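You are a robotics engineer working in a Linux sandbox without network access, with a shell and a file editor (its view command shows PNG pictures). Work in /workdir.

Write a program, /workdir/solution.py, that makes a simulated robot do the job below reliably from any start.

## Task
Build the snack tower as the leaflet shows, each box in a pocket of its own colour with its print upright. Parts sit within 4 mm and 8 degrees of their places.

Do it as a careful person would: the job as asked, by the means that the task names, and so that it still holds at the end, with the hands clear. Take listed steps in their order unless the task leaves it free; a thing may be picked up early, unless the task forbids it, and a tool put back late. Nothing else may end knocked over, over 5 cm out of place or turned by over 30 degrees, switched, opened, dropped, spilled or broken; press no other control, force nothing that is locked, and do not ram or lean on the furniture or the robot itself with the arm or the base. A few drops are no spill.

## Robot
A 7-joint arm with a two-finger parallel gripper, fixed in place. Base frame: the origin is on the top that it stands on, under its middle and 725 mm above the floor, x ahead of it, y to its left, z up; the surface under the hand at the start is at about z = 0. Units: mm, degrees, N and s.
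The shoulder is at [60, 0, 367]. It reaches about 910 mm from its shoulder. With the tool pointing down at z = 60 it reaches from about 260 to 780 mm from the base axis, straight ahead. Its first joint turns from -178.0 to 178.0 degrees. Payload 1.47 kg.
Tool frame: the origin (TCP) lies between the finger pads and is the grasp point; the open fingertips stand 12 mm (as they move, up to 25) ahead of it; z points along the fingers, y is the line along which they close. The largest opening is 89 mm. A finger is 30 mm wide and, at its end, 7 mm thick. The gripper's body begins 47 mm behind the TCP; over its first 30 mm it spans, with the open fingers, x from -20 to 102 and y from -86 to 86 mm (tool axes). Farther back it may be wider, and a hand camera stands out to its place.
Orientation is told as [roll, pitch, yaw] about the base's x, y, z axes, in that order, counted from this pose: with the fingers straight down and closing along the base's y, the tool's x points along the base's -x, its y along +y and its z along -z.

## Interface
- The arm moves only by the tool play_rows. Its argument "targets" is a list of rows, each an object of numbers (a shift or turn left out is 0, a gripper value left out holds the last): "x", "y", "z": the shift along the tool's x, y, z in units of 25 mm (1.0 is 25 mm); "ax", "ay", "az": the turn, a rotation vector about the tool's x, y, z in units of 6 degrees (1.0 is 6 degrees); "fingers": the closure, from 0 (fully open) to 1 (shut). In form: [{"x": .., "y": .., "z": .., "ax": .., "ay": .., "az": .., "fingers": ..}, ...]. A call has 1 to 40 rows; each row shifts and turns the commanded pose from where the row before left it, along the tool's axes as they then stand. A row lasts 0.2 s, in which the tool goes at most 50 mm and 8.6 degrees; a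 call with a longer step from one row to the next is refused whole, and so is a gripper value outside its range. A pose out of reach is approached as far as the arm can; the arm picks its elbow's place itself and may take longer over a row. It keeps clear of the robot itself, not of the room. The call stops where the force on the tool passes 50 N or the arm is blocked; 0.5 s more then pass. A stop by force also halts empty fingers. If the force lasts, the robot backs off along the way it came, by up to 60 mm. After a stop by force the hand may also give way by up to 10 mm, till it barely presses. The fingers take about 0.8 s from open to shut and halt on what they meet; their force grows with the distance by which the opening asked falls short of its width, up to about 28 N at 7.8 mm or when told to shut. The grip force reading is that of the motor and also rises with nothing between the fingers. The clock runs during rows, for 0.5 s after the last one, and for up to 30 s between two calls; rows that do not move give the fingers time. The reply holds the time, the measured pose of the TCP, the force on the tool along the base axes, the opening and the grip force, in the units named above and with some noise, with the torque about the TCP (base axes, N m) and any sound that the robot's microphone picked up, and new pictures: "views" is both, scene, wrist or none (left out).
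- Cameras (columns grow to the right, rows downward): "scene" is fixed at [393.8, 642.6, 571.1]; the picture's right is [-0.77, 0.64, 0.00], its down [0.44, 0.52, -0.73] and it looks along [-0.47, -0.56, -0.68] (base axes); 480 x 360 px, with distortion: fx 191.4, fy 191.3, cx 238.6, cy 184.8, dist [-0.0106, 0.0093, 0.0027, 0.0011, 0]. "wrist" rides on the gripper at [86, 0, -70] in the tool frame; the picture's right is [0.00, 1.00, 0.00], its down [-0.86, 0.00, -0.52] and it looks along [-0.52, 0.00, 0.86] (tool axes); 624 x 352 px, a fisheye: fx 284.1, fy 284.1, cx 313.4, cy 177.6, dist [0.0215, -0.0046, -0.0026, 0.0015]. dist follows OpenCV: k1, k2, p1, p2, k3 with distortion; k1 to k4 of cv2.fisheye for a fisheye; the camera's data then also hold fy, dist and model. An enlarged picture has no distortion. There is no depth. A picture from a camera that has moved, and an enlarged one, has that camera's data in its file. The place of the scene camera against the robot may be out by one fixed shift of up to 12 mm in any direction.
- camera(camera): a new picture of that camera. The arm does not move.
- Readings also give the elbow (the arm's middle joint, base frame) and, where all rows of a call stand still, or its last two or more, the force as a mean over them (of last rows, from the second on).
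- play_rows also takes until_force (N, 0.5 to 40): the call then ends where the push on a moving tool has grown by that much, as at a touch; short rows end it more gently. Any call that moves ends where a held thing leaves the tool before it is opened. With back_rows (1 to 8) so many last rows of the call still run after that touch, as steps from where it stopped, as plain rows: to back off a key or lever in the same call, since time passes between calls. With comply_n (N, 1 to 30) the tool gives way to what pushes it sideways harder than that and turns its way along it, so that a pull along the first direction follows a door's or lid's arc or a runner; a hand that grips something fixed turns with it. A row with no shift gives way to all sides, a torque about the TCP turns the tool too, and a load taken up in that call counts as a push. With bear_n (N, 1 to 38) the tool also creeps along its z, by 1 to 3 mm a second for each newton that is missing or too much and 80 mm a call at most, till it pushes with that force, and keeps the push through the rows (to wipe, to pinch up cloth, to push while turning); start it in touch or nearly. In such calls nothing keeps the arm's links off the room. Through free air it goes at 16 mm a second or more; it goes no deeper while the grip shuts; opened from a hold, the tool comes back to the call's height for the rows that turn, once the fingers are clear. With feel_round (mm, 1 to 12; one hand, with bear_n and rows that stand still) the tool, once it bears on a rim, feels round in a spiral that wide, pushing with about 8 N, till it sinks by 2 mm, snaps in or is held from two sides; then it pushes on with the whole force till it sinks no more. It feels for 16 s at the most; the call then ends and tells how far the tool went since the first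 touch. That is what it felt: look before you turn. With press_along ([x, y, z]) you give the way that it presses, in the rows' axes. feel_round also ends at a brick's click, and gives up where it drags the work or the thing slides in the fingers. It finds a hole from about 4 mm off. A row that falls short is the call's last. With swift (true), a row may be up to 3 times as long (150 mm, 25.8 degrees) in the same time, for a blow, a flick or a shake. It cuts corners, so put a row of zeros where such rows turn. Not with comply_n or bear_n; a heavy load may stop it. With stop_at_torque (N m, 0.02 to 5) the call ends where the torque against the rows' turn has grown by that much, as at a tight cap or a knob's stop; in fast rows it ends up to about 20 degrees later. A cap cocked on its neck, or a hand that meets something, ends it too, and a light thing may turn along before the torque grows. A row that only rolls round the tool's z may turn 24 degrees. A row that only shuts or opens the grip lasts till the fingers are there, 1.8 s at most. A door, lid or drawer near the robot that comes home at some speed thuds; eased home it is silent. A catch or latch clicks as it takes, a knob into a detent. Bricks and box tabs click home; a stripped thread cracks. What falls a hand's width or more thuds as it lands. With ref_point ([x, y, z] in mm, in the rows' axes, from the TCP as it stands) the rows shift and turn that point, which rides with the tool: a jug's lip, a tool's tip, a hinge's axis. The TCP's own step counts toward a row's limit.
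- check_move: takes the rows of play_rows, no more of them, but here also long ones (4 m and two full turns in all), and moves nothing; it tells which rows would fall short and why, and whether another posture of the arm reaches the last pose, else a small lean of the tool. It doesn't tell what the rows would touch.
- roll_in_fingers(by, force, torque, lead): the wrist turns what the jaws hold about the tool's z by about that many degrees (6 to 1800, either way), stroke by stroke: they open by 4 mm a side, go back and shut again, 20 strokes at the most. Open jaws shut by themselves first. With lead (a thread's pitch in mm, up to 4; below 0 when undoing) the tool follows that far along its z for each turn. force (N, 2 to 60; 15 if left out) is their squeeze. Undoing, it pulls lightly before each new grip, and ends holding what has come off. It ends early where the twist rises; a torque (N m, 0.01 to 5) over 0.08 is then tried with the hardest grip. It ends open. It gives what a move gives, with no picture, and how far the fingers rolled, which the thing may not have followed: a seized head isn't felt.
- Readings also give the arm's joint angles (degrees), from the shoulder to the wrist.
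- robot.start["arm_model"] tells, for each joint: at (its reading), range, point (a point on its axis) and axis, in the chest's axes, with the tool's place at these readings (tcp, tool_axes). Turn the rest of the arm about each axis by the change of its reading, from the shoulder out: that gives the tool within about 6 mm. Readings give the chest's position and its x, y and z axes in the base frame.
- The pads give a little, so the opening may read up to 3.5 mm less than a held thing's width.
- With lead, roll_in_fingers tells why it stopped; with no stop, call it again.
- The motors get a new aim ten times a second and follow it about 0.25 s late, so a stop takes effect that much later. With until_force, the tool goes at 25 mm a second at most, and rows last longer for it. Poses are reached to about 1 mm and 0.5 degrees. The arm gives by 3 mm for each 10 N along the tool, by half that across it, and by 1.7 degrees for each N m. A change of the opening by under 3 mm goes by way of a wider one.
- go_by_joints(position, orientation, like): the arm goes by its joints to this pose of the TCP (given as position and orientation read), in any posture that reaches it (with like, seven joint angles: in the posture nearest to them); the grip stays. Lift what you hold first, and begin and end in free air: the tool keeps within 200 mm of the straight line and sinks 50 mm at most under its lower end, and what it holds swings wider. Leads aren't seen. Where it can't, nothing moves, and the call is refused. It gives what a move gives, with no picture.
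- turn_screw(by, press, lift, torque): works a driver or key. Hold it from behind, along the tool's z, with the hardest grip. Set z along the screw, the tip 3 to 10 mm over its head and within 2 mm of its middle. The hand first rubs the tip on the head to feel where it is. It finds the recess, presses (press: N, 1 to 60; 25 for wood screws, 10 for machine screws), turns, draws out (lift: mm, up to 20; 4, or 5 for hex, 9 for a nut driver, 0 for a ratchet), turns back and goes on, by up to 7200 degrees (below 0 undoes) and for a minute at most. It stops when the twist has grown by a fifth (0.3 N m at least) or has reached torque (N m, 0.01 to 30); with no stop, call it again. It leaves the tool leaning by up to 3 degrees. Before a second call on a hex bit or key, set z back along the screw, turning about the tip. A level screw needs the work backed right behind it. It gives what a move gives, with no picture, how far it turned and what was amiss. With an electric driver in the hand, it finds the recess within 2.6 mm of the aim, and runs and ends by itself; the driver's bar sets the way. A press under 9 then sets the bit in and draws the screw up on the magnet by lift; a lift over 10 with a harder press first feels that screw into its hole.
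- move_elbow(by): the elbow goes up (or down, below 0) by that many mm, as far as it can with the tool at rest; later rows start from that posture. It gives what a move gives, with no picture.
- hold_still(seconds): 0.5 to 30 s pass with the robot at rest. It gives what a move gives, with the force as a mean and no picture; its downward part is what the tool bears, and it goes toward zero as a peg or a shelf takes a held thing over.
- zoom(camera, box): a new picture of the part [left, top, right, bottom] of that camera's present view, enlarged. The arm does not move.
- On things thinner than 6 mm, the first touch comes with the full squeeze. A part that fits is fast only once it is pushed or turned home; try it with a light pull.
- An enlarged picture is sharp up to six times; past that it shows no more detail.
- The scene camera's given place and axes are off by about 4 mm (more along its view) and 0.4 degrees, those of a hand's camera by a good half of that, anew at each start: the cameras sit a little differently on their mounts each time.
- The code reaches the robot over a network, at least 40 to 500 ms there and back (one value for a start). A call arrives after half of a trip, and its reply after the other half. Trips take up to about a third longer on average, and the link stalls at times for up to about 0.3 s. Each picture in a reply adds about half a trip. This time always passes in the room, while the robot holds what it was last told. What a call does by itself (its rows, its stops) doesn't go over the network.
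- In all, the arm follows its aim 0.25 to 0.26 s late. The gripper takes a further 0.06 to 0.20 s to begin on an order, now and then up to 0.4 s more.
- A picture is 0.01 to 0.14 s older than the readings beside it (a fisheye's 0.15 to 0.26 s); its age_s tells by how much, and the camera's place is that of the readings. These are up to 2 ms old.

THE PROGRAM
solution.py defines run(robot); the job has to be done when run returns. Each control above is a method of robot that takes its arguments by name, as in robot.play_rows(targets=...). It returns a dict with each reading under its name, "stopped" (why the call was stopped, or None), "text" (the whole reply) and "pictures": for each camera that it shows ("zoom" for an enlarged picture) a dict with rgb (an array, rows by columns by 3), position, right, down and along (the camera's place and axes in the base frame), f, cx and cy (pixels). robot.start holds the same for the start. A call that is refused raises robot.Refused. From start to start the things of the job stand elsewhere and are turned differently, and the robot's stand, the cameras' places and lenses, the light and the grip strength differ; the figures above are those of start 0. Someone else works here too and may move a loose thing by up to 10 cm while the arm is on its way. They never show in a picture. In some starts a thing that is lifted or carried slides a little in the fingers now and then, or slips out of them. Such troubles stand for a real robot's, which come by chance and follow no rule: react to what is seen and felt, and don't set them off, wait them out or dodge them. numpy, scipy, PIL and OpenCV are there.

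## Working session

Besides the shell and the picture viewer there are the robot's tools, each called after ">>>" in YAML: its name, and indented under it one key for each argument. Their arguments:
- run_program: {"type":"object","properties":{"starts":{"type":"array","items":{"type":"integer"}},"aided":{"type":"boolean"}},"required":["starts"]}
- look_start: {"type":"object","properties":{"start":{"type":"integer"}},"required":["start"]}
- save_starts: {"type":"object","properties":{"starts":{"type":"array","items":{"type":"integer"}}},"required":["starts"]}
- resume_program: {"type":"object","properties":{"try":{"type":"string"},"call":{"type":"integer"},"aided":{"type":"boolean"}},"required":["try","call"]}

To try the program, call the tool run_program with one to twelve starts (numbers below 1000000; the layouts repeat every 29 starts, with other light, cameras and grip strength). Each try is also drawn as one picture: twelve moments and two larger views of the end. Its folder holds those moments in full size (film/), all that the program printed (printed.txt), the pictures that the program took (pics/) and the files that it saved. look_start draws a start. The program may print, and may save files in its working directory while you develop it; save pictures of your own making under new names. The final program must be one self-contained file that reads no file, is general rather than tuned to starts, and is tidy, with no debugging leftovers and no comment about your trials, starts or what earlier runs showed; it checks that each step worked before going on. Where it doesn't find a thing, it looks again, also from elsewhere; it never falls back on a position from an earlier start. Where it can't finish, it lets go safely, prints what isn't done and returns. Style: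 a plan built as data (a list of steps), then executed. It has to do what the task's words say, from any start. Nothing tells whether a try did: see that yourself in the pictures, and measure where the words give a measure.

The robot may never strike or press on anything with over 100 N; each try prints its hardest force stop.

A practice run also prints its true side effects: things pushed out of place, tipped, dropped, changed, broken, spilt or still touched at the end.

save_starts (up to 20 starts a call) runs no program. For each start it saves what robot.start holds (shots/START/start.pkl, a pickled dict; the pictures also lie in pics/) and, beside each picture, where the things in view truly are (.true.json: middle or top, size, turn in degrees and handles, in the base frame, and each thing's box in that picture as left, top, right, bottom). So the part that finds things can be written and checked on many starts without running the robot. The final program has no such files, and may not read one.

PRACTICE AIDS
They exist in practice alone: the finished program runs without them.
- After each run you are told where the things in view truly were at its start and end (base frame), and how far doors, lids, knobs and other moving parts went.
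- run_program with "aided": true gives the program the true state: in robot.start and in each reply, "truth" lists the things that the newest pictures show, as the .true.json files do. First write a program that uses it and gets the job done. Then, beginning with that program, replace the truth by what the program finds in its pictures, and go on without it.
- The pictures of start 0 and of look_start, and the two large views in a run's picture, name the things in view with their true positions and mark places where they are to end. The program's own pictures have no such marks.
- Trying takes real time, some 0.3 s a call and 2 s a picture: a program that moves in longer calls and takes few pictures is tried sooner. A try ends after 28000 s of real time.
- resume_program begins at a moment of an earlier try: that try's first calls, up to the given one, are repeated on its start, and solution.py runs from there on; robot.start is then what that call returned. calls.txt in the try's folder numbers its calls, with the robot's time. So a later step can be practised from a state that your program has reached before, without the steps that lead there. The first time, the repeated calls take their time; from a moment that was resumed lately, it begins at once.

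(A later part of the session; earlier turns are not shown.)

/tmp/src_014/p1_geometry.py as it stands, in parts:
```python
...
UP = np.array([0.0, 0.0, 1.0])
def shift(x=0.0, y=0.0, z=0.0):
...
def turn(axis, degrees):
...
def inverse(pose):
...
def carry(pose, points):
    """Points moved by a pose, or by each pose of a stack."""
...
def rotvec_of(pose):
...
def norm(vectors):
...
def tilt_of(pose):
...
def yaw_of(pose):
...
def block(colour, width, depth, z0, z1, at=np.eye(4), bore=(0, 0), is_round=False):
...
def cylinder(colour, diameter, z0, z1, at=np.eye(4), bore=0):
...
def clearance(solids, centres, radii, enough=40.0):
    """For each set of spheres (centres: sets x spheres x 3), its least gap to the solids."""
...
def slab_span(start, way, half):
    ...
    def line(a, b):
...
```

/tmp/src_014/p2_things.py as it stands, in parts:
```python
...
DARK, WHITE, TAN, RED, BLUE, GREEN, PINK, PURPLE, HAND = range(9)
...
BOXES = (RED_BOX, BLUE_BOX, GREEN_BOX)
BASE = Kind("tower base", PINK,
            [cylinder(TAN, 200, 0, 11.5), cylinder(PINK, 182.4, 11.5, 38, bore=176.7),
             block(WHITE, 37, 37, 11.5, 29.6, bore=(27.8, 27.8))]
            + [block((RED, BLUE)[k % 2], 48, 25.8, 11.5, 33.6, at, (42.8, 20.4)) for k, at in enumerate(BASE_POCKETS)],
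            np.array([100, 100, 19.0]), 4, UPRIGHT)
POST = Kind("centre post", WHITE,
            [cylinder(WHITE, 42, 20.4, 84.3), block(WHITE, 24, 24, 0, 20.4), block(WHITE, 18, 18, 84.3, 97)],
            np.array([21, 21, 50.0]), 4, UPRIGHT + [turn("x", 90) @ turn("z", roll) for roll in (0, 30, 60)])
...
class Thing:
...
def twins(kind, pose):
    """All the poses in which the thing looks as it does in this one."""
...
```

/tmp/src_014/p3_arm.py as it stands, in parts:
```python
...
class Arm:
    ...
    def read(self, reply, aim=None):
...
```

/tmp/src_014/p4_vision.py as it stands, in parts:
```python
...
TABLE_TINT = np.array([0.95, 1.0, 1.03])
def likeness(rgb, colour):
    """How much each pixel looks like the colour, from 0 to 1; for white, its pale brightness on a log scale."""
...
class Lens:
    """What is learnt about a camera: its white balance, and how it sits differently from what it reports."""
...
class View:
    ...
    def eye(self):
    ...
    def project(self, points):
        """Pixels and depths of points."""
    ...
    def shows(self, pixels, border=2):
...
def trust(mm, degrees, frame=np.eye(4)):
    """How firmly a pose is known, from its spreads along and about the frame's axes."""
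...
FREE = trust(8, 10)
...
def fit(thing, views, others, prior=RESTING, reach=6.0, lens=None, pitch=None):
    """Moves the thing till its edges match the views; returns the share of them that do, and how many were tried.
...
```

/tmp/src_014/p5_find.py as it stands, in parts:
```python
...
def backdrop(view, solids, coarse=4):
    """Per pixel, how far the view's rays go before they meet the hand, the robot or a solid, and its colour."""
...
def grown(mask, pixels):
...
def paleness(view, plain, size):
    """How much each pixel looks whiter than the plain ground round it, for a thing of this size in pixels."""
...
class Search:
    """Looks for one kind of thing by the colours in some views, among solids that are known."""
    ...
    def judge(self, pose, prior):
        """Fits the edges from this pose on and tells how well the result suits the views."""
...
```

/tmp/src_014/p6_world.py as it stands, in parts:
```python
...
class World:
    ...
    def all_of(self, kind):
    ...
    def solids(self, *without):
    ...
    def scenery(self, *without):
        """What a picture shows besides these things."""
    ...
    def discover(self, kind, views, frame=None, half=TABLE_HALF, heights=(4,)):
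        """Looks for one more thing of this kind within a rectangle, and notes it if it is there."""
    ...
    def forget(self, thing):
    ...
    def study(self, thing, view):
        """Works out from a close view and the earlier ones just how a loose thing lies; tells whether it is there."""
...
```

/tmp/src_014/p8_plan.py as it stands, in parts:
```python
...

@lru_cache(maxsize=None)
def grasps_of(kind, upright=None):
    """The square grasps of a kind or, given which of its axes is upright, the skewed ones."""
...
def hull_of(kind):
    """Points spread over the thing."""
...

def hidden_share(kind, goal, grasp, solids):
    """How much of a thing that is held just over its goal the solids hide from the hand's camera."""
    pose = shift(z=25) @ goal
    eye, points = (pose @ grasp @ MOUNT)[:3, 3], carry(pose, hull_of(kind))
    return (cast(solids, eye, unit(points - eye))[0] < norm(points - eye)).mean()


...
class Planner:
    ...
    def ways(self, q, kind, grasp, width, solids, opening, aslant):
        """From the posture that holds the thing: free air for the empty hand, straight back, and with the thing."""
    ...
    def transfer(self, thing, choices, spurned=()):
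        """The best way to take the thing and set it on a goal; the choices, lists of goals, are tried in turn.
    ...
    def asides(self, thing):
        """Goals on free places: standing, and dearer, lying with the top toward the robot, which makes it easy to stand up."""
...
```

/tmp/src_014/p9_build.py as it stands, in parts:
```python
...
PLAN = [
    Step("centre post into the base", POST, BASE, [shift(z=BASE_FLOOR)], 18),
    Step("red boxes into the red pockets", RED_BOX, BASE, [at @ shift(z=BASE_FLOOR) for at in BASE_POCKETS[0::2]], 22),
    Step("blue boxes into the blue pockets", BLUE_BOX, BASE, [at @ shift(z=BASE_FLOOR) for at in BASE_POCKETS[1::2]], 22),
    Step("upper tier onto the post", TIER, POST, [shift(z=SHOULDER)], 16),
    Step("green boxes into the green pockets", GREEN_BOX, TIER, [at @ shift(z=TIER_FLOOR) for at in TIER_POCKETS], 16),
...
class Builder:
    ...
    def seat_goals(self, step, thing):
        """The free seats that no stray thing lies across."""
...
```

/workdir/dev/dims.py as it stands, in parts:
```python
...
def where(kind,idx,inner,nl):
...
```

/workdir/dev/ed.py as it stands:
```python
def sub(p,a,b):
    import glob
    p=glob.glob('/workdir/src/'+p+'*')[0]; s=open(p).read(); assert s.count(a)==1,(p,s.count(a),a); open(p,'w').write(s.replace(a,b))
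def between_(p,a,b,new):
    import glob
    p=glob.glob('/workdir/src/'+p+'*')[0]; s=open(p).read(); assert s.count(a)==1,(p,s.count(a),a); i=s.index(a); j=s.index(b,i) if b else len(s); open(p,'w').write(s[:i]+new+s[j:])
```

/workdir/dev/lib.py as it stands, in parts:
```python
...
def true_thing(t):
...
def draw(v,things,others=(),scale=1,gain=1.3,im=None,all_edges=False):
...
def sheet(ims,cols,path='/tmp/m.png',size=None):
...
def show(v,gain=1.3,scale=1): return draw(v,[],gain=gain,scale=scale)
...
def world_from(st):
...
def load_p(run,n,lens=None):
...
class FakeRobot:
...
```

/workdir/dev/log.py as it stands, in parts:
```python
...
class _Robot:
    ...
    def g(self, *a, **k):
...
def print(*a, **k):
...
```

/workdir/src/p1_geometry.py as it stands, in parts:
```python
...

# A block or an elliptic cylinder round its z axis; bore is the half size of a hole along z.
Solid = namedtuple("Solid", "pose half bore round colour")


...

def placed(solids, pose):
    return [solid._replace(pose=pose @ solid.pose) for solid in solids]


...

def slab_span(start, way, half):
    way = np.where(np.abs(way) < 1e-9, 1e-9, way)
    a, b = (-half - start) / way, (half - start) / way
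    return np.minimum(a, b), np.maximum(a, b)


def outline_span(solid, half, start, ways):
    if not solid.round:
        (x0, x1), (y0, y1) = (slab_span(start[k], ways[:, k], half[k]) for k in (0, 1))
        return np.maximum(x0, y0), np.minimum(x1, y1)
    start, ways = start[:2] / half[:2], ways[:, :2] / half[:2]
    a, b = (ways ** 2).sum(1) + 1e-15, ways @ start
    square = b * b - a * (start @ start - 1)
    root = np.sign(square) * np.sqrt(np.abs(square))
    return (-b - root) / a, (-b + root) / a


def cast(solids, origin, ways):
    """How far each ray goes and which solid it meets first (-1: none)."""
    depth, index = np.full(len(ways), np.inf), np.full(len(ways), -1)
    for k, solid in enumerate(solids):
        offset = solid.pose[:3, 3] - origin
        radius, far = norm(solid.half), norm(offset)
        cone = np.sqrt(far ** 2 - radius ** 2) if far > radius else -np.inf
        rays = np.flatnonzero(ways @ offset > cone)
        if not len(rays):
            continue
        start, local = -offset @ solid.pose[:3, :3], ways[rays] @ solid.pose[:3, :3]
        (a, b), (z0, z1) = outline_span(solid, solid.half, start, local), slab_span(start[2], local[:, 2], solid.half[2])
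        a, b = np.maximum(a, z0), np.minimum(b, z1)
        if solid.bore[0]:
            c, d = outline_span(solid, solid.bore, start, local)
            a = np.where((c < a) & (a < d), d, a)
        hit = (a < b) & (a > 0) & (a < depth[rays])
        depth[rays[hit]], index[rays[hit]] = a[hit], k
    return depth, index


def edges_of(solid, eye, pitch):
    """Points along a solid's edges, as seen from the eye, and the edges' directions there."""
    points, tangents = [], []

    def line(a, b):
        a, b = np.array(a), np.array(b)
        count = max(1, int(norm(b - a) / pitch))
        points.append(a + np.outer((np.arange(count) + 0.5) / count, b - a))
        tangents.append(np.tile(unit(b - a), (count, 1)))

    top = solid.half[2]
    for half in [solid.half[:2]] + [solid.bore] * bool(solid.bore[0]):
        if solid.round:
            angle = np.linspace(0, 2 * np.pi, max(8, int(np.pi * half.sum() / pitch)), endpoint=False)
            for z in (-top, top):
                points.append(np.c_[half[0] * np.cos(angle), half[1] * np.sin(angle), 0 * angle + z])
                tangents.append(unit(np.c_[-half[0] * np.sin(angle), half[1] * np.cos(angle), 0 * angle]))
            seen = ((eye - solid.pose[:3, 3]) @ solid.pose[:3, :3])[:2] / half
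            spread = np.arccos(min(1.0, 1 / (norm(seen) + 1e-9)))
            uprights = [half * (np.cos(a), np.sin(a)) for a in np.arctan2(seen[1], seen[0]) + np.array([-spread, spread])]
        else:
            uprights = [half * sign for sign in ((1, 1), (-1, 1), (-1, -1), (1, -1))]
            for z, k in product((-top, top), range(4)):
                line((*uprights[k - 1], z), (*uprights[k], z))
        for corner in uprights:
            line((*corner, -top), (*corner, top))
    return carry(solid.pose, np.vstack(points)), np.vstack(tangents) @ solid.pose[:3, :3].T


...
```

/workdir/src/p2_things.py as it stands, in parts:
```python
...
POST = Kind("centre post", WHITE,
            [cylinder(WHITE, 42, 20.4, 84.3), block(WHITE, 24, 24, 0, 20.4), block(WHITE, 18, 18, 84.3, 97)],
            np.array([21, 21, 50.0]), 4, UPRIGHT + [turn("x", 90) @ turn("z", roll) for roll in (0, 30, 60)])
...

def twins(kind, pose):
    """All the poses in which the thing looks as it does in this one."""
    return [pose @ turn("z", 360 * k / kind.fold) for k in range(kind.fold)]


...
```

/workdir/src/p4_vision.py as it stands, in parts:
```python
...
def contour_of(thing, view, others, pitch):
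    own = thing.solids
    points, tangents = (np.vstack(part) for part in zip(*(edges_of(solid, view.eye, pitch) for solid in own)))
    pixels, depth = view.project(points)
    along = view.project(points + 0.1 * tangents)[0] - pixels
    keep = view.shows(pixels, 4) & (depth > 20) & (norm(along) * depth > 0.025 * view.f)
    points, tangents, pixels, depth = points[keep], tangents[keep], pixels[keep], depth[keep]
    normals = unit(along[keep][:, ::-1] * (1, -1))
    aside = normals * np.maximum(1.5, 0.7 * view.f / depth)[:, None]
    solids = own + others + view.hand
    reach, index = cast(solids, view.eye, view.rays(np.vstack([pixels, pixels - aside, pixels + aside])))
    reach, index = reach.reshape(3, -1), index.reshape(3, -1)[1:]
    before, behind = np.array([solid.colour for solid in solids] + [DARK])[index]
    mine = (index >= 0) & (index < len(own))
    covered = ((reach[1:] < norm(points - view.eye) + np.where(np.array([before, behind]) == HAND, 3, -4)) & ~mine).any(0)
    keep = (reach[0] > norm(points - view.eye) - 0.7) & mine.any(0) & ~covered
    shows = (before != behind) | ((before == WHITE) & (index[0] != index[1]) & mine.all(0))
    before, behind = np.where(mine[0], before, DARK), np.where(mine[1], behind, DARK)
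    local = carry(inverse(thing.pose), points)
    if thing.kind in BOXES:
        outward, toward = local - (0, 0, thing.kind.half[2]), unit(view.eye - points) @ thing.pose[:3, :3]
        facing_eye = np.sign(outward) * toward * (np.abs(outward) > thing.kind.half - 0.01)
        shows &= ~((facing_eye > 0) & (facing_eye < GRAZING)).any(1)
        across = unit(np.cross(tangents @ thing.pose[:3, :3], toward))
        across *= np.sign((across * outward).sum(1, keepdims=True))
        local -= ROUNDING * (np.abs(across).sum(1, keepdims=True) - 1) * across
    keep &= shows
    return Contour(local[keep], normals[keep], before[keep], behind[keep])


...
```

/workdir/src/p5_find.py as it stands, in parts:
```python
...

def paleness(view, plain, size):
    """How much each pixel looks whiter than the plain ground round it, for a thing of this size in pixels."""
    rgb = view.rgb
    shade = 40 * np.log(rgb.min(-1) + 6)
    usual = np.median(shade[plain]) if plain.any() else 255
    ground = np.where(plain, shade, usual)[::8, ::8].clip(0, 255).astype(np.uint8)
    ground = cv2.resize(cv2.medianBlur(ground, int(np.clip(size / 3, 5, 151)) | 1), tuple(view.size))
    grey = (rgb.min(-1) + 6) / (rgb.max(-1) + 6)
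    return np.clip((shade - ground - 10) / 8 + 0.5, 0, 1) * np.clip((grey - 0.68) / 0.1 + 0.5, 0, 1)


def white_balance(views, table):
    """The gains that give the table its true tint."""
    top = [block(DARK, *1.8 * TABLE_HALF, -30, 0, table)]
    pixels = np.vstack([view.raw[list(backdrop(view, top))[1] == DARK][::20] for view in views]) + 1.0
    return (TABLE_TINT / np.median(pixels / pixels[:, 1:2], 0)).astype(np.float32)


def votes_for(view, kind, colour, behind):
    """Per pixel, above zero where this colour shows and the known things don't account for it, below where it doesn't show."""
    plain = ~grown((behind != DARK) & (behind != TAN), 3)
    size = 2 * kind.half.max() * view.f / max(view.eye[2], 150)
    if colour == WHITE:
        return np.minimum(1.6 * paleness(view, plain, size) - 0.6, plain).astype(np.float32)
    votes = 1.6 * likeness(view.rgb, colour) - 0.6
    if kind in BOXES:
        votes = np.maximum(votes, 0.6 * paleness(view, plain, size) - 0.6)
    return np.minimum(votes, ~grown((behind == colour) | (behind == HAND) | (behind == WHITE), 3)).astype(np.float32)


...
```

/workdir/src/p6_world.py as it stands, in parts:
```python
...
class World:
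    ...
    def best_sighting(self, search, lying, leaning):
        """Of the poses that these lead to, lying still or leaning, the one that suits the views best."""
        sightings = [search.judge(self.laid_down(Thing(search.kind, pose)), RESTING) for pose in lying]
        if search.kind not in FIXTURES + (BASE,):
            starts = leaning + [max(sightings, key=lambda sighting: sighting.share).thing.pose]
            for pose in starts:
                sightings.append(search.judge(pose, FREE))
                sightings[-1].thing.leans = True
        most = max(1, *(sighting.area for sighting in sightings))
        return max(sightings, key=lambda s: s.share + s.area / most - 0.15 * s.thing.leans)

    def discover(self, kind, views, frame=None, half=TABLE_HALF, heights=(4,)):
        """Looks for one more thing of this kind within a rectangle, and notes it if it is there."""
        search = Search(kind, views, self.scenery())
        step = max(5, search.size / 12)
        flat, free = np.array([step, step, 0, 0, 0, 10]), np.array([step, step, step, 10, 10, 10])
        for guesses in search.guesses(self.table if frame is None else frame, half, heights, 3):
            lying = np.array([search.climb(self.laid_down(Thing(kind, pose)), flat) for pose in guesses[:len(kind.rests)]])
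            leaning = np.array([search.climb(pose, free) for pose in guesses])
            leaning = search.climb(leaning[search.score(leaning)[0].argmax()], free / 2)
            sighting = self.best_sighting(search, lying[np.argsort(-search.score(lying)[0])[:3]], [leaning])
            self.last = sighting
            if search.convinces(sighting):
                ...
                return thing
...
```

View /tmp/m.png

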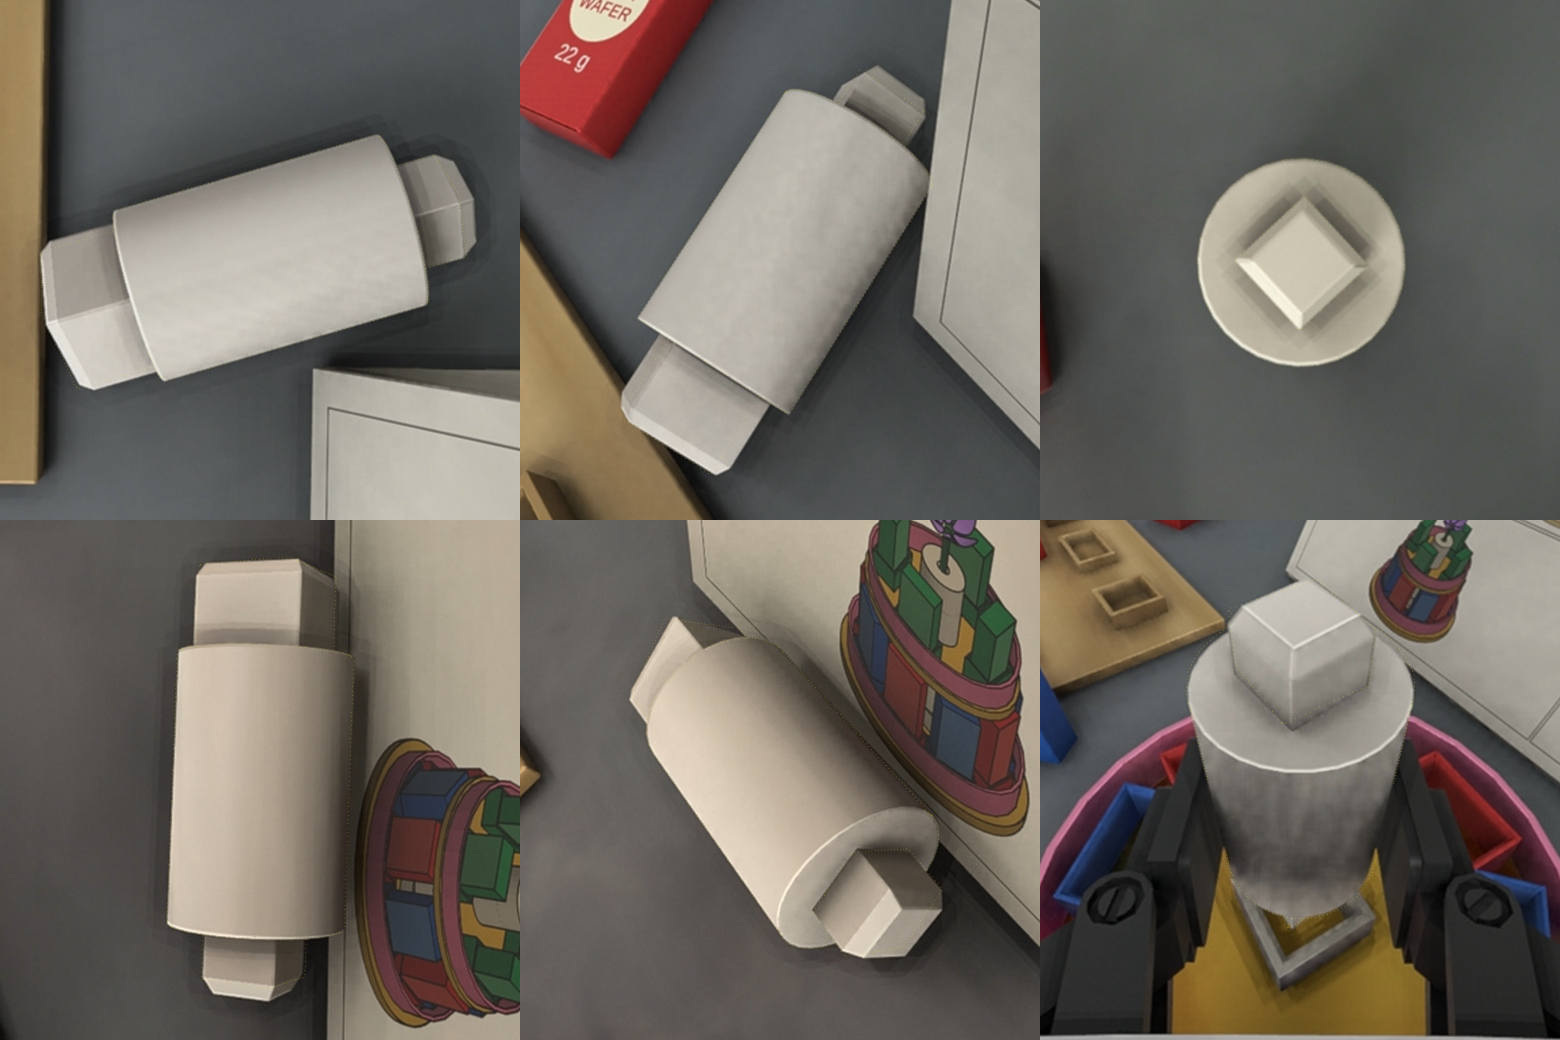

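```bash
cd /workdir && python3 - <<'E'
exec(open('dev/ed.py').read())
sub('p1','''# A block or an elliptic cylinder round its z axis; bore is the half size of a hole along z.
Solid = namedtuple("Solid", "pose half bore round colour")
''','''# A block or an elliptic cylinder round its z axis; bore is the half size of a hole along z,
# and taper the slope by which a block's sides lean in.
Solid = namedtuple("Solid", "pose half bore round colour taper", defaults=[0.0])
''')
sub('p1','''def placed(solids, pose):''','''def frustum(colour, bottom, top, z0, z1):
    return block(colour, *[(bottom + top) / 2] * 2, z0, z1)._replace(taper=(bottom - top) / 2 / (z1 - z0))


def placed(solids, pose):''')
between_('p1','def slab_span','    start, ways = start[:2] / half[:2]','''def span_inside(normals, offsets, start, ways):
    """Where rays enter and leave the room behind some planes."""
    rates = normals @ ways.T + 1e-12
    reach = (offsets - normals @ start)[:, None] / rates
    return np.where(rates < 0, reach, -np.inf).max(0), np.where(rates < 0, np.inf, reach).min(0)


def outline_span(solid, half, start, ways):
    if not solid.round:
        return span_inside(np.c_[(1, -1, 0, 0), (0, 0, 1, -1), [solid.taper] * 4], half[[0, 0, 1, 1]], start, ways)
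''')
sub('p1','''        (a, b), (z0, z1) = outline_span(solid, solid.half, start, local), slab_span(start[2], local[:, 2], solid.half[2])
''','''        a, b = outline_span(solid, solid.half, start, local)
        z0, z1 = span_inside(np.array([UP, -UP]), solid.half[2], start, local)
''')
sub('p1','''        a, b = np.array(a), np.array(b)
''','''        a, b = (np.array([*(corner - np.sign(corner) * solid.taper * z), z]) for corner, z in (a, b))
''')
sub('p1','line((*uprights[k - 1], z), (*uprights[k], z))','line((uprights[k - 1], z), (uprights[k], z))')
sub('p1','line((*corner, -top), (*corner, top))','line((corner, -top), (corner, top))')
sub('p2','''[cylinder(WHITE, 42, 20.4, 84.3), block(WHITE, 24, 24, 0, 20.4), block(WHITE, 18, 18, 84.3, 97)],''','''[cylinder(WHITE, 42, 20.4, 84.3), frustum(WHITE, 23, 26, 0, 3), block(WHITE, 26, 26, 3, 20.4),
             block(WHITE, 18, 18, 84.3, 96), frustum(WHITE, 18, 14.4, 96, 100)],''')
sub('p4','((before == WHITE) & (index[0] != index[1]) & mine.all(0))','((before == WHITE) & mine.all(0))')
E
cat > dev/post2.py <<'E'
exec(open('/workdir/dev/lib.py').read())
import re
D=[]
for run in sorted(glob.glob('runs/01[24]_start*')):
    held=False; seen=set(); cur=False
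    for l in open(run+'/log.txt',errors='ignore'):
        m=re.match(r'\[\d+s v(\d+)\]',l)
        if 'PLAN' in l: cur='PLAN centre' in l
        if m and ('track centre' in l and 'True' in l or (cur and '  hold' in l)):
            n=int(m[1])
            if n in seen or len(seen)>4 or not os.path.exists(f'{run}/p{n+1:03d}.pkl'): continue
            seen.add(n); v=load_p(run,n); st=load_p(run,n+(0 if 'hold' in l else 1)).state; W=world_from(st)
            T=[t for t in v.truth or [] if t['name']=='centre post']
            if not T or not W.all_of(POST): continue
            th=W.all_of(POST)[0]
            if 'hold' in l: th.pose=v.tool@st['hold']
            if th.carrier or norm(th.middle-T[0]['centre'])>6: continue
            D.append((run[5:],n,'hold' in l,v,th.pose,W.scenery(th),T[0]))
pickle.dump(len(D),open('/tmp/n.pkl','wb'))
def model(b=26,bt=23,bl=3,t=18,tt=14.4,tl=96,z0=20.4,z1=84.3,d=42):
    return [cylinder(WHITE,d,z0,z1),frustum(WHITE,bt,b,0,bl),block(WHITE,b,b,bl,z0),block(WHITE,t,t,z1,tl),frustum(WHITE,t,tt,tl,100)]
def ev(solids,verbose=False):
    POST.solids=solids; R=[]
    for run,n,held,v,pose,S,T in D:
        ys=[];sh=[]
        for dy in (-5,5):
            p=pose@turn('z',dy+(((T['yaw']-yaw_of(pose)+45)%90-45) if T['tilt']<5 else 0)); th=Thing(POST,p)
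            prior=trust(1.5,(1.5,1.5,6)) if held else trust((4,4,.05),(.05,.05,6)) if T['tilt']<5 else trust((1,1,1),(1,1,8),pose)
            s,c=fit(th,[v],S,prior,reach=5); sh.append(s); ys.append((yaw_of(th.pose)-T['yaw']+45)%90-45 if T['tilt']<5 else np.degrees(rotvec_of(inverse(pose)@th.pose))[2])
        R.append((held,T['tilt']<5,np.mean(sh),*ys))
        if verbose and (T['tilt']>5 or max(np.abs(ys))>2): print(run,n,held,T['tilt'],np.round(sh,2),np.round(ys,1))
    R=np.array(R); up=R[:,1]>0; h=R[:,0]>0
    return np.round([R[~up,2].mean(),R[up&~h,2].mean(),R[up&h,2].mean(),np.abs(R[up&~h,3:]).mean(),np.abs(R[up&h,3:]).mean()],3)
if __name__=='__main__':
    print(len(D),ev(model(),True))
    for k,vs in dict(b=(25.4,26.6),bt=(22,24),bl=(2,4),t=(17.4,18.6),tt=(13.6,15.2),tl=(95,97),z0=(19.8,21),z1=(83.7,),d=(41.6,)).items():
        for x in vs: print(k,x,ev(model(**{k:x})),flush=True)
E
OMP_NUM_THREADS=1 timeout 560 python3 dev/post2.py
```

```text
012_start14 19 True 3 [0.88 0.64] [-1.1  9.4]
014_start21 16 False 90 [0.87 0.87] [-6.8 -6.6]
014_start21 17 False 90 [0.9 0.9] [-7.  -6.9]
014_start21 19 True 90 [0.84 0.66] [-6.2  2. ]
014_start21 20 True 92 [0.66 0.63] [-5.4  3.4]
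014_start9 16 False 90 [0.88 0.88] [7.8 7.9]
014_start9 17 False 90 [0.94 0.93] [9.3 9.7]
70 [0.83 0.9  0.83 0.28 0.61]
b 25.4 [0.83 0.9  0.83 0.28 0.46]
b 26.6 [0.82 0.9  0.83 0.28 0.63]
bt 22 [0.81 0.9  0.83 0.28 0.6 ]
bt 24 [0.84 0.9  0.83 0.28 0.43]
bl 2 [0.83 0.9  0.82 0.28 0.66]
bl 4 [0.81 0.9  0.83 0.28 0.5 ]
t 17.4 [0.83 0.88 0.84 2.13 0.57]
t 18.6 [0.83 0.91 0.83 0.84 0.77]
tt 13.6 [0.83 0.95 0.82 0.27 0.6 ]
tt 15.2 [0.83 0.82 0.83 0.3  0.65]
tl 95 [0.75 0.9  0.78 0.29 0.66]
tl 97 [0.82 0.9  0.8  0.29 0.61]
z0 19.8 [0.83 0.9  0.83 0.28 0.6 ]
z0 21 [0.78 0.9  0.83 0.29 0.62]
z1 83.7 [0.82 0.9  0.82 0.28 0.6 ]
d 41.6 [0.82 0.9  0.82 0.29 0.63]
```

```bash
cd /workdir && python3 - <<'E'
exec(open('dev/ed.py').read())
sub('p2','''[cylinder(WHITE, 42, 20.4, 84.3), frustum(WHITE, 23, 26, 0, 3), block(WHITE, 26, 26, 3, 20.4),
             block(WHITE, 18, 18, 84.3, 96), frustum(WHITE, 18, 14.4, 96, 100)],''','''[cylinder(WHITE, 42, 20, 84), frustum(WHITE, 23.6, 26, 0, 3), block(WHITE, 26, 26, 3, 20),
             block(WHITE, 18, 18, 84, 96), frustum(WHITE, 18, 13.8, 96, 100)],''')
between_('p5','def paleness','def white_balance','''def paleness(view, plain, size):
    """How much each pixel looks whiter than the plain ground round it, for a thing of this size in pixels.

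    A sheen on the table, being broader than the thing, counts as ground.
    """
    rgb = view.rgb
    shade = 40 * np.log(rgb.min(-1) + 6)
    usual = np.median(shade[plain]) if plain.any() else 255
    ground = np.where(plain, shade, usual)[::8, ::8].clip(0, 255).astype(np.uint8)
    broad = cv2.morphologyEx(ground, cv2.MORPH_OPEN, cv2.getStructuringElement(cv2.MORPH_ELLIPSE, (int(size / 8) | 1,) * 2))
    ground = cv2.resize(np.maximum(broad, cv2.medianBlur(ground, int(np.clip(size / 3, 5, 151)) | 1)), tuple(view.size))
    grey = (rgb.min(-1) + 6) / (rgb.max(-1) + 6)
    return np.clip((shade - ground - 10) / 8 + 0.5, 0, 1) * np.clip((grey - 0.68) / 0.1 + 0.5, 0, 1)


''')
E
cat > dev/pd.py <<'E'
exec(open('/workdir/dev/lib.py').read())
import re
def case(run,ns,stn,where={}):
    st=load_p(run,stn).state; W=world_from(st); lens=Lens(); lens.gains,lens.error=st['gains'],st['error']
    V=[load_p(run,n,lens) for n in ns]; T=[t for v in V for t in v.truth or [] if t['name']=='centre post']
    for th in W.all_of(POST): W.forget(th)
    return W,V,(T[-1] if T else None),where
def cases(sel):
    for run in sorted(glob.glob('runs/01[124]_start*')):
        if sel and not any(run.endswith(s) for s in sel): continue
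        n=int(re.search(r'v(\d+)\] lens',open(run+'/log.txt',errors='ignore').read())[1])
        if os.path.exists(f'{run}/p{n+1:03d}.pkl'): yield run[5:],case(run,range(1,n+1),n+1)
    for run,ns,xy in (('014_start23',[21,22,23],(313,-356)),('014_start23',[24,25,26,27,28,29,30],None),('014_start5',[19,20,21],(322,-280)),('014_start11',[24,25,26],(-183,200)),('014_start11',range(27,34),None),('014_start24',range(16,23),None),('014_start24',range(30,37),None)):
        if not sel or 'x' in sel: yield run+'x',case('runs/'+run,ns,ns[-1]+1,dict(frame=shift(*xy),half=(260,260)) if xy else {})
if __name__=='__main__':
  for name,(W,V,T,where) in cases(sys.argv[1:]):
    t=time.time(); th=W.discover(POST,V,**where) or W.discover(POST,V,heights=(4,35,95),**where); s=W.last
    print(name,'OK ' if th else 'FAIL',T and np.round(s.thing.middle-T['centre']),f"t{tilt_of(s.thing.pose):.0f}{'L'*s.thing.leans}/{T and T['tilt']}",np.round(s[1:],2),f'{time.time()-t:.0f}s',flush=True)
E
OMP_NUM_THREADS=1 timeout 570 python3 dev/pd.py x 014_start11 014_start24 011_start15 011_start11 011_start13 014_start9 014_start21
```

```text
011_start11 FAIL [637. -17.   6.] t107L/0 [   0.06 6547.88    0.3 ] 37s
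011_start13 OK  [-0. -0.  0.] t64L/64 [    0.73 14827.43     0.79] 6s
011_start15 FAIL [-36. -40. -29.] t90/0 [   0.21 9823.55    0.86] 26s
014_start11 FAIL [ -9. -17.  10.] t33L/0 [   0.3  3209.14    0.31] 23s
014_start21 OK  [1. 0. 0.] t90/90 [    0.63 14694.63     0.73] 6s
014_start24 OK  [ 0.  0. -0.] t0/0 [   0.82 9189.11    0.69] 6s
014_start9 OK  [ 0. -1.  0.] t90/90 [    0.65 19960.61     0.94] 6s
014_start23x FAIL [-217. -181.  -31.] t90/73 [   0.02 2247.37    0.33] 8s
014_start23x FAIL [-22. -11.  -9.] t134L/73 [   0.24 1984.73    0.49] 20s
014_start5x FAIL [  -7. -175.   -6.] t32L/0 [   0.12 1233.61    0.16] 8s
014_start11x FAIL [-1. -0.  0.] t0/0 [  0.42 499.46   0.06] 8s
014_start11x OK  [-2. -8.  2.] t11L/0 [   0.46 1900.64    0.27] 4s
014_start24x OK  [1. 0. 0.] t0/0 [   0.75 2383.07    0.39] 4s
014_start24x FAIL [ 125. -636.  -29.] t90/0 [    0.02 18197.6      0.75] 20s
```

```bash
cd /workdir && cat > dev/pv.py <<'E'
src=open('/workdir/dev/pd.py').read().split("if __name__")[0]; exec(src)
ims=[]
want=sys.argv[1:]
for k,(name,(W,V,T,where)) in enumerate(cases(['x','011_start11','011_start15'])):
    if str(k) not in want: continue
    c=np.array(T['centre']); vs=[v for v in V if v.project(c)[1]>0 and v.shows(v.project(c)[0],10)]
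    S=Search(POST,vs,W.scenery()); row=[]
    for v,votes,depth in list(zip(vs,S.votes,S.depths)):
        px,d=v.project(c); r=int(130*v.f/d); x,y=px.astype(int)
        if depth[y,x]<norm(c-v.eye)-60: continue
        cut=lambda im:cv2.resize(cv2.copyMakeBorder(im,r,r,r,r,0)[y:y+2*r,x:x+2*r],(195,195))
        row.append(np.hstack([cut(show(v,1.0)),cut(cv2.cvtColor(((votes[0]+.6)/1.6*255).clip(0,255).astype(np.uint8),cv2.COLOR_GRAY2BGR))]))
    print(k,name,len(row)); ims+=(row+[np.zeros((195,390,3),np.uint8)]*4)[:4]
sheet(ims,4)
E
OMP_NUM_THREADS=1 python3 dev/pv.py 0 1 2 3 4 5
```

```text
0 011_start11 4
1 011_start15 3
2 014_start23x 3
3 014_start23x 2
4 014_start5x 3
5 014_start11x 3
```

View /tmp/m.png

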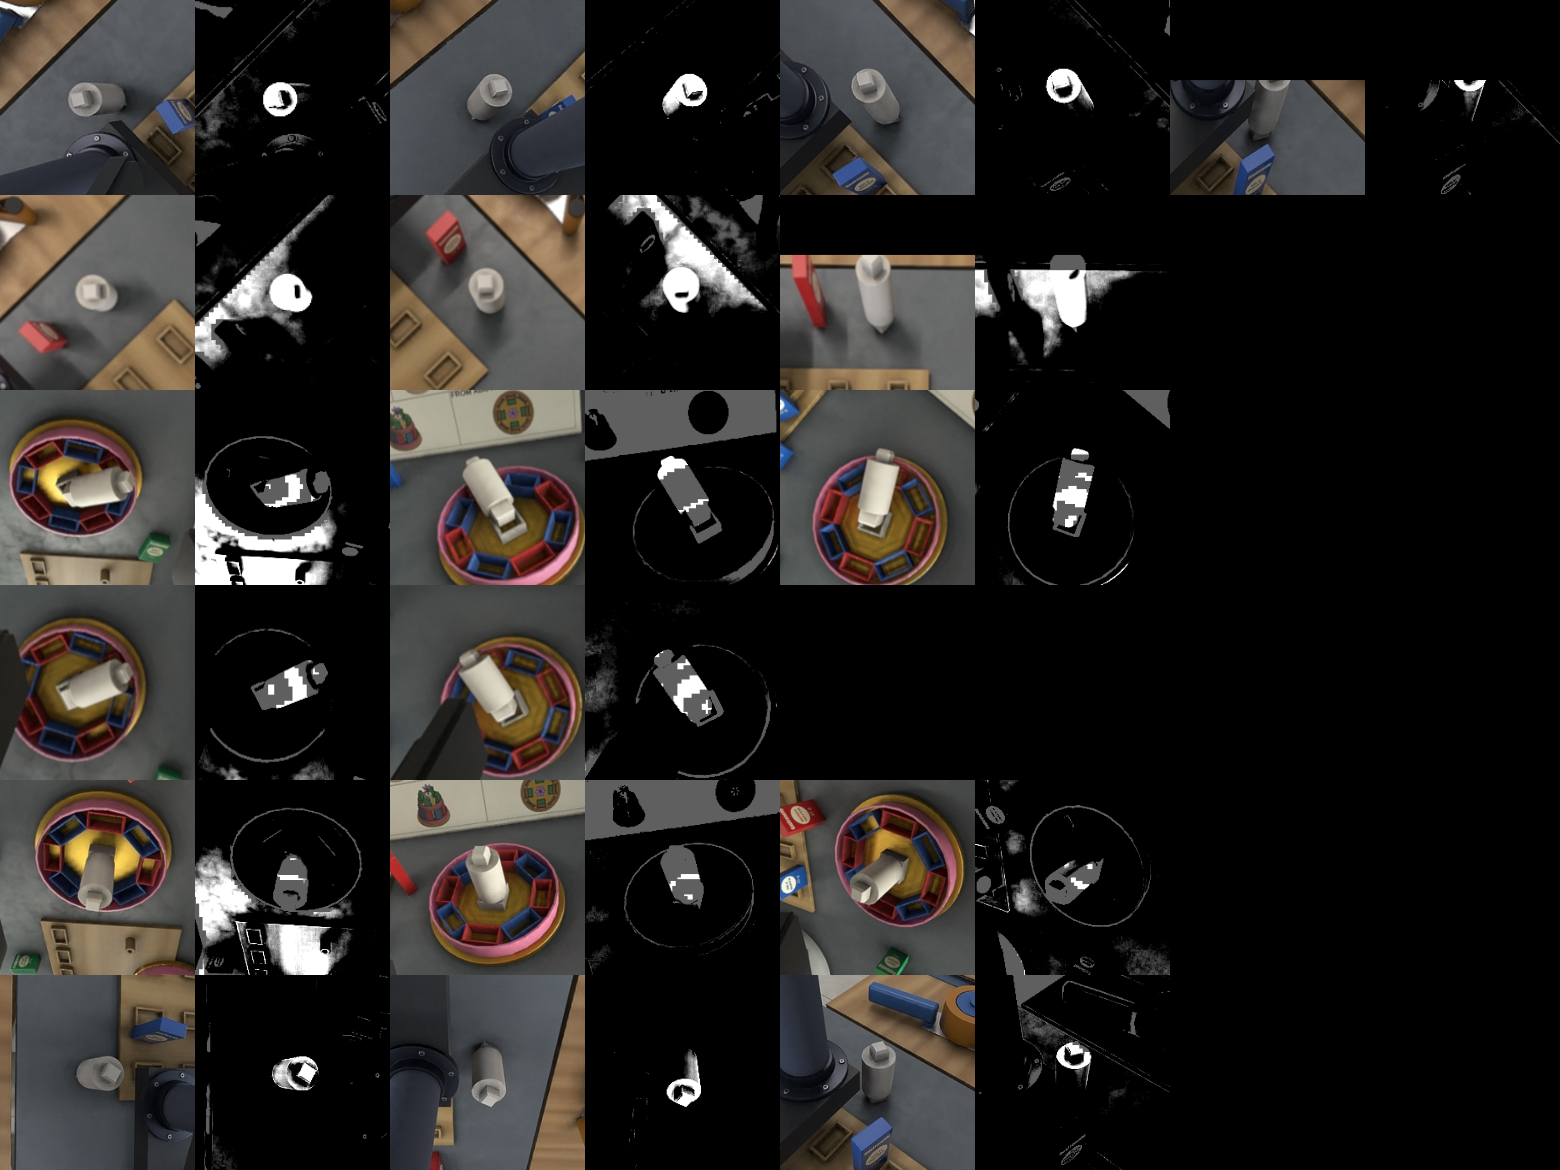

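```bash
cd /workdir && cat > dev/ps.py <<'E'
src=open('/workdir/dev/pd.py').read().split("if __name__")[0]; exec(src)
def feats(view,plain,table,size):
    rgb=view.rgb+6; shade=40*np.log(rgb.min(-1)); small=plain[::8,::8]; g=shade[::8,::8].astype(np.uint8); disc=cv2.getStructuringElement(cv2.MORPH_ELLIPSE,(int(size/8)|1,)*2)
    broad=cv2.dilate(cv2.erode(np.where(small,g,255).astype(np.uint8),disc)*small,disc)
    med=cv2.medianBlur(np.where(small,g,np.median(g[small])).astype(np.uint8),int(np.clip(size/3,5,151))|1)
    ground=cv2.resize(np.maximum(broad,med),tuple(view.size)); b=cv2.blur(rgb,(3,3)); w=np.log(b[...,0]/b[...,2])
    return np.dstack([shade-ground,w,rgb.min(-1)/rgb.max(-1),w-np.median(w[table])])
H={}
for name,(W,V,T,where) in cases([]):
    if not T or T['tilt']>3 or name.endswith('x'): continue
    th=true_thing(T); P=[];N=[];B=[]
    for v in V[:11]:
        d,behind=backdrop(v,W.scenery()); d2,_=backdrop(v,W.scenery()+th.solids); on=d2<d-1
        plain=~grown((behind!=DARK)&(behind!=TAN),3)
        if (plain&(behind==DARK)).sum()<5000: continue
        F=feats(v,plain,plain&(behind==DARK),100*v.f/max(v.eye[2],150))
        P.append(F[~grown(~on,3)]); N.append(F[plain&(behind==DARK)&~grown(on,5)][::7]); B.append(F[plain&(behind==TAN)&~grown(on,5)][::7])
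    P,N,B=map(np.vstack,(P,N,B)); H[name]=P,N,B; pale=N[N[:,0]>10]
    f=lambda X,k,q:np.percentile(X[:,k],q).round(2) if len(X) else None
    print(name,'post d',f(P,0,[10,50]),'w',f(P,3,[5,50,95]),'| table w',f(N,3,[5,95,99]),'pale',round(len(pale)/len(N),3),f(pale,3,[50,90]),'| board w',f(B,3,[2,10,50]))
pickle.dump(H,open('/tmp/H.pkl','wb'))
E
OMP_NUM_THREADS=1 timeout 570 python3 dev/ps.py
```

```text
011_start0 post d [10.81 23.05] w [0.11 0.15 0.19] | table w [-0.04  0.04  0.25] pale 0.009 [0.06 0.23] | board w [0.34 0.52 0.59]
011_start10 post d [13.21 25.98] w [0.14 0.16 0.2 ] | table w [-0.03  0.05  0.21] pale 0.006 [0.07 0.31] | board w [0.41 0.54 0.6 ]
011_start11 post d [-6.2   7.78] w [0.11 0.15 0.17] | table w [-0.03  0.03  0.13] pale 0.012 [0.08 0.12] | board w [0.4  0.48 0.58]
011_start15 post d [ 5.34 18.26] w [0.06 0.1  0.15] | table w [-0.04  0.04  0.2 ] pale 0.018 [0.01 0.07] | board w [0.3  0.54 0.6 ]
011_start18 post d [ 2.62 12.87] w [0.11 0.13 0.16] | table w [-0.04  0.03  0.14] pale 0.009 [0.05 0.1 ] | board w [0.05 0.5  0.57]
011_start25 post d [ 7.37 19.85] w [0.13 0.16 0.2 ] | table w [-0.03  0.03  0.24] pale 0.012 [0.08 0.11] | board w [0.39 0.49 0.58]
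012_start1 post d [12.33 22.97] w [0.06 0.16 0.23] | table w [-0.05  0.06  0.24] pale 0.006 [0.01 0.06] | board w [0.33 0.5  0.59]
012_start14 post d [12.12 28.15] w [0.1  0.14 0.17] | table w [-0.03  0.06  0.29] pale 0.016 [0.04 0.08] | board w [0.22 0.54 0.61]
012_start16 post d [11.4 23.8] w [0.07 0.17 0.22] | table w [-0.04  0.04  0.22] pale 0.008 [0.08 0.12] | board w [0.39 0.54 0.59]
012_start17 post d [14.39 29.19] w [-0.01  0.11  0.17] | table w [-0.04  0.07  0.28] pale 0.011 [0.07 0.13] | board w [0.39 0.53 0.59]
012_start19 post d [16.74 32.64] w [0.06 0.11 0.17] | table w [-0.03  0.04  0.18] pale 0.007 [0.06 0.24] | board w [0.37 0.52 0.59]
012_start2 post d [12.54 23.58] w [0.12 0.16 0.22] | table w [-0.04  0.05  0.21] pale 0.005 [0.04 0.14] | board w [0.42 0.53 0.59]
012_start3 post d [ 2.15 20.32] w [0.07 0.17 0.23] | table w [-0.03  0.04  0.19] pale 0.007 [0.05 0.1 ] | board w [0.37 0.53 0.6 ]
012_start4 post d [ 4.22 13.58] w [0.02 0.14 0.18] | table w [-0.06  0.07  0.28] pale 0.01 [0.   0.02] | board w [0.34 0.52 0.59]
012_start5 post d [12.51 31.32] w [0.14 0.15 0.19] | table w [-0.03  0.05  0.24] pale 0.011 [0.06 0.14] | board w [0.36 0.49 0.6 ]
012_start6 post d [16.48 30.17] w [0.13 0.15 0.17] | table w [-0.03  0.04  0.21] pale 0.009 [0.05 0.1 ] | board w [0.38 0.49 0.59]
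012_start7 post d [14.61 25.73] w [0.13 0.16 0.19] | table w [-0.04  0.04  0.2 ] pale 0.007 [0.07 0.17] | board w [0.34 0.54 0.59]
012_start8 post d [ 9.96 24.77] w [0.08 0.15 0.2 ] | table w [-0.04  0.04  0.2 ] pale 0.009 [0.04 0.06] | board w [0.3  0.53 0.59]
014_start11 post d [-7.38  7.38] w [0.11 0.15 0.17] | table w [-0.04  0.04  0.13] pale 0.009 [0.08 0.15] | board w [0.39 0.49 0.59]
014_start14 post d [13.43 28.87] w [0.1  0.14 0.17] | table w [-0.04  0.05  0.22] pale 0.007 [0.04 0.35] | board w [0.32 0.54 0.61]
014_start22 post d [14.61 25.94] w [0.13 0.14 0.18] | table w [-0.03  0.05  0.23] pale 0.007 [0.04 0.07] | board w [0.35 0.46 0.6 ]
014_start23 post d [14.14 26.67] w [0.12 0.15 0.19] | table w [-0.03  0.04  0.2 ] pale 0.007 [0.02 0.05] | board w [0.37 0.47 0.61]
014_start24 post d [ 3.45 24.87] w [0.09 0.15 0.28] | table w [-0.02  0.03  0.19] pale 0.008 [0.04 0.24] | board w [0.36 0.48 0.58]
014_start26 post d [12.23 24.17] w [0.08 0.14 0.2 ] | table w [-0.05  0.04  0.16] pale 0.005 [0.05 0.1 ] | board w [0.38 0.52 0.58]
014_start27 post d [ 6.26 24.14] w [0.14 0.16 0.23] | table w [-0.03  0.03  0.2 ] pale 0.004 [0.05 0.07] | board w [0.43 0.53 0.59]
014_start28 post d [ 1.68 20.62] w [0.04 0.15 0.24] | table w [-0.03  0.04  0.53] pale 0.009 [0.12 0.48] | board w [0.04 0.41 0.58]
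014_start5 post d [ 8.67 19.44] w [0.14 0.17 0.21] | table w [-0.03  0.04  0.23] pale 0.005 [0.04 0.42] | board w [0.4  0.49 0.6 ]
014_start7 post d [11.32 23.11] w [0.12 0.15 0.19] | table w [-0.04  0.04  0.2 ] pale 0.009 [0.08 0.16] | board w [0.4  0.54 0.6 ]
```

```bash
cd /workdir && python3 - <<'E'
exec(open('dev/ed.py').read())
between_('p5','def paleness','def white_balance','''def paleness(view, plain, size):
    """How much each pixel looks like white card, for a thing of this size in pixels.

    Card is a little warmer in tint than the table, and mostly brighter than the plain ground round it.
    A sheen, being broader than the thing, counts as ground.
    """
    rgb = cv2.blur(view.rgb, (3, 3)) + 6
    shade, warmth = 40 * np.log(rgb.min(-1)), np.log(rgb[..., 0] / rgb[..., 2] * TABLE_TINT[2] / TABLE_TINT[0])
    coarse, plain = shade[::8, ::8].astype(np.uint8), plain[::8, ::8]
    disc = cv2.getStructuringElement(cv2.MORPH_ELLIPSE, (int(size / 8) | 1,) * 2)
    broad = cv2.dilate(cv2.erode(np.where(plain, coarse, 255), disc) * plain, disc)
    usual = np.where(plain, coarse, int(np.median(coarse[plain])) if plain.any() else 255)
    ground = cv2.resize(np.maximum(broad, cv2.medianBlur(usual, int(np.clip(size / 3, 5, 151)) | 1)), tuple(view.size))
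    return (np.clip((warmth - 0.09) / 0.06 + (shade - ground - 8) / 25 + 0.5, 0, 1)
            * np.clip((rgb.min(-1) / rgb.max(-1) - 0.76) / 0.08 + 0.5, 0, 1))


''')
between_('p5','    if colour == WHITE:\n        return np.minimum(1.6','    if kind in BOXES:\n        votes','''    votes = 1.6 * (paleness(view, plain, size) if colour == WHITE else likeness(view.rgb, colour)) - 0.6
''')
between_('p6','            starts = leaning + [','    def discover(','''            starts = leaning + [max(sightings, key=lambda sighting: sighting.share).thing.pose]
            for sighting in (search.judge(pose, FREE) for pose in starts):
                sighting.thing.leans = True
                sightings.append(sighting)
        most = max(1, *(sighting.area for sighting in sightings))
        return max(sightings, key=lambda s: 2 * s.share + s.area / most - s.thing.leans * self.unsupported(s.thing, search.known))

    @staticmethod
    def unsupported(thing, solids):
        """A price for a leaning pose, which is higher if nothing is there to lean on."""
        points = carry(thing.pose, hull_of(thing.kind))
        raised = points[points[:, 2] > points[:, 2].min() + 2]
        return 0.25 + 0.5 * (clearance([solid for solid in solids if solid.colour != DARK], raised[None], np.zeros(1))[0] > 10)

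''')
s=open('src/p8_plan.py').read(); i=s.index('@lru_cache(maxsize=None)\ndef hull_of'); j=s.index('def hidden_share'); h=s[i:j]
open('src/p8_plan.py','w').write(s[:i]+s[j:])
sub('p2','def twins(kind, pose):',h+'def twins(kind, pose):')
E
python3 -c "import numpy;print(numpy.__version__)"; (OMP_NUM_THREADS=1 timeout 570 python3 dev/pd.py x 014_start11 014_start24 011_start15 > /tmp/a.txt 2>&1 &  OMP_NUM_THREADS=1 timeout 570 python3 dev/pd.py 011_start11 011_start13 014_start9 014_start21 011_start18 012_start4 012_start17 012_start3 012_start19 014_start28 012_start1 > /tmp/b.txt 2>&1; wait); cat /tmp/a.txt /tmp/b.txt
```

```text
2.3.5
011_start15 OK  [-0. -1.  0.] t0/0 [    0.65 10911.58     0.94] 5s
014_start11 OK  [ 0. -0. -0.] t0/0 [    0.7  13316.15     0.95] 5s
014_start24 OK  [ 0.  0. -0.] t0/0 [    0.82 21256.41     0.99] 6s
014_start23x OK  [-7. -3. -2.] t119L/73 [   0.41 8605.42    0.96] 3s
014_start23x OK  [-8. -3. -3.] t118L/73 [   0.36 5965.54    0.95] 5s
014_start5x OK  [-0. -0. -0.] t0/0 [   0.79 6634.77    0.97] 2s
014_start11x OK  [ 0. -0. -0.] t0/0 [    0.72 11000.25     0.97] 2s
014_start11x OK  [ 1. -0. -0.] t0/0 [   0.7  9583.35    0.94] 3s
014_start24x OK  [1. 0. 0.] t0/0 [   0.74 7313.65    0.98] 4s
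014_start24x OK  [-0.  1.  0.] t0/0 [    0.63 12709.47     0.99] 4s
011_start11 OK  [ 0. -0. -0.] t0/0 [    0.69 14675.35     0.98] 5s
011_start13 OK  [-0. -0.  0.] t64L/64 [    0.71 18118.71     1.  ] 6s
011_start18 OK  [0. 1. 0.] t0/0 [    0.7  11210.34     0.88] 5s
012_start1 OK  [-0. -2.  0.] t0/0 [    0.74 20775.4      1.  ] 6s
012_start17 OK  [-0. -1. -0.] t0/0 [   0.73 9905.07    0.66] 5s
012_start19 OK  [-1.  0.  0.] t0/0 [    0.74 15813.97     0.93] 5s
012_start3 OK  [ 1. -0.  0.] t0/0 [    0.8  13704.51     0.98] 6s
012_start4 OK  [-1. -1.  0.] t0/0 [    0.71 17257.56     0.8 ] 5s
014_start21 OK  [1. 0. 0.] t90/90 [    0.63 19077.       0.99] 6s
014_start28 OK  [-1. -0.  0.] t0/0 [    0.57 22150.1      0.79] 6s
014_start9 OK  [ 0. -1.  0.] t90/90 [    0.65 22448.24     1.  ] 6s
```

```bash
cd /workdir && cat > /tmp/t.py <<'E'
src=open('/workdir/dev/pd.py').read().split("if __name__")[0]; exec(src)
run='runs/014_start23'
W,V,T,where=case(run,[21,22,23],24,dict(frame=shift(313,-356),half=(260,260)))
th=W.discover(POST,V,**where); v=load_p(run,171); t=time.time(); print(W.study(th,v),th.middle-T['centre'],tilt_of(th.pose),th.leans,time.time()-t)
B=Builder(FakeRobot(23)); B.world=W; B.base=W.all_of(BASE)[0]; P=Planner(B.arm,W); m=P.transfer(th,[B.seat_goals(PLAN[0],th)]+P.asides(th)); print(m and (m.cost,m.goal[:3,3],tilt_of(m.goal)))
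sheet([draw(v,[th],W.solids(th))],1)
E
OMP_NUM_THREADS=1 python3 /tmp/t.py
```

```text
False [-7.87 -3.55 -1.68] 118.57583296280221 True 1.4478037357330322
(np.float64(4.812780214795942), array([ 311.46, -358.83,   12.03]), np.float64(0.00393937507272158))
```

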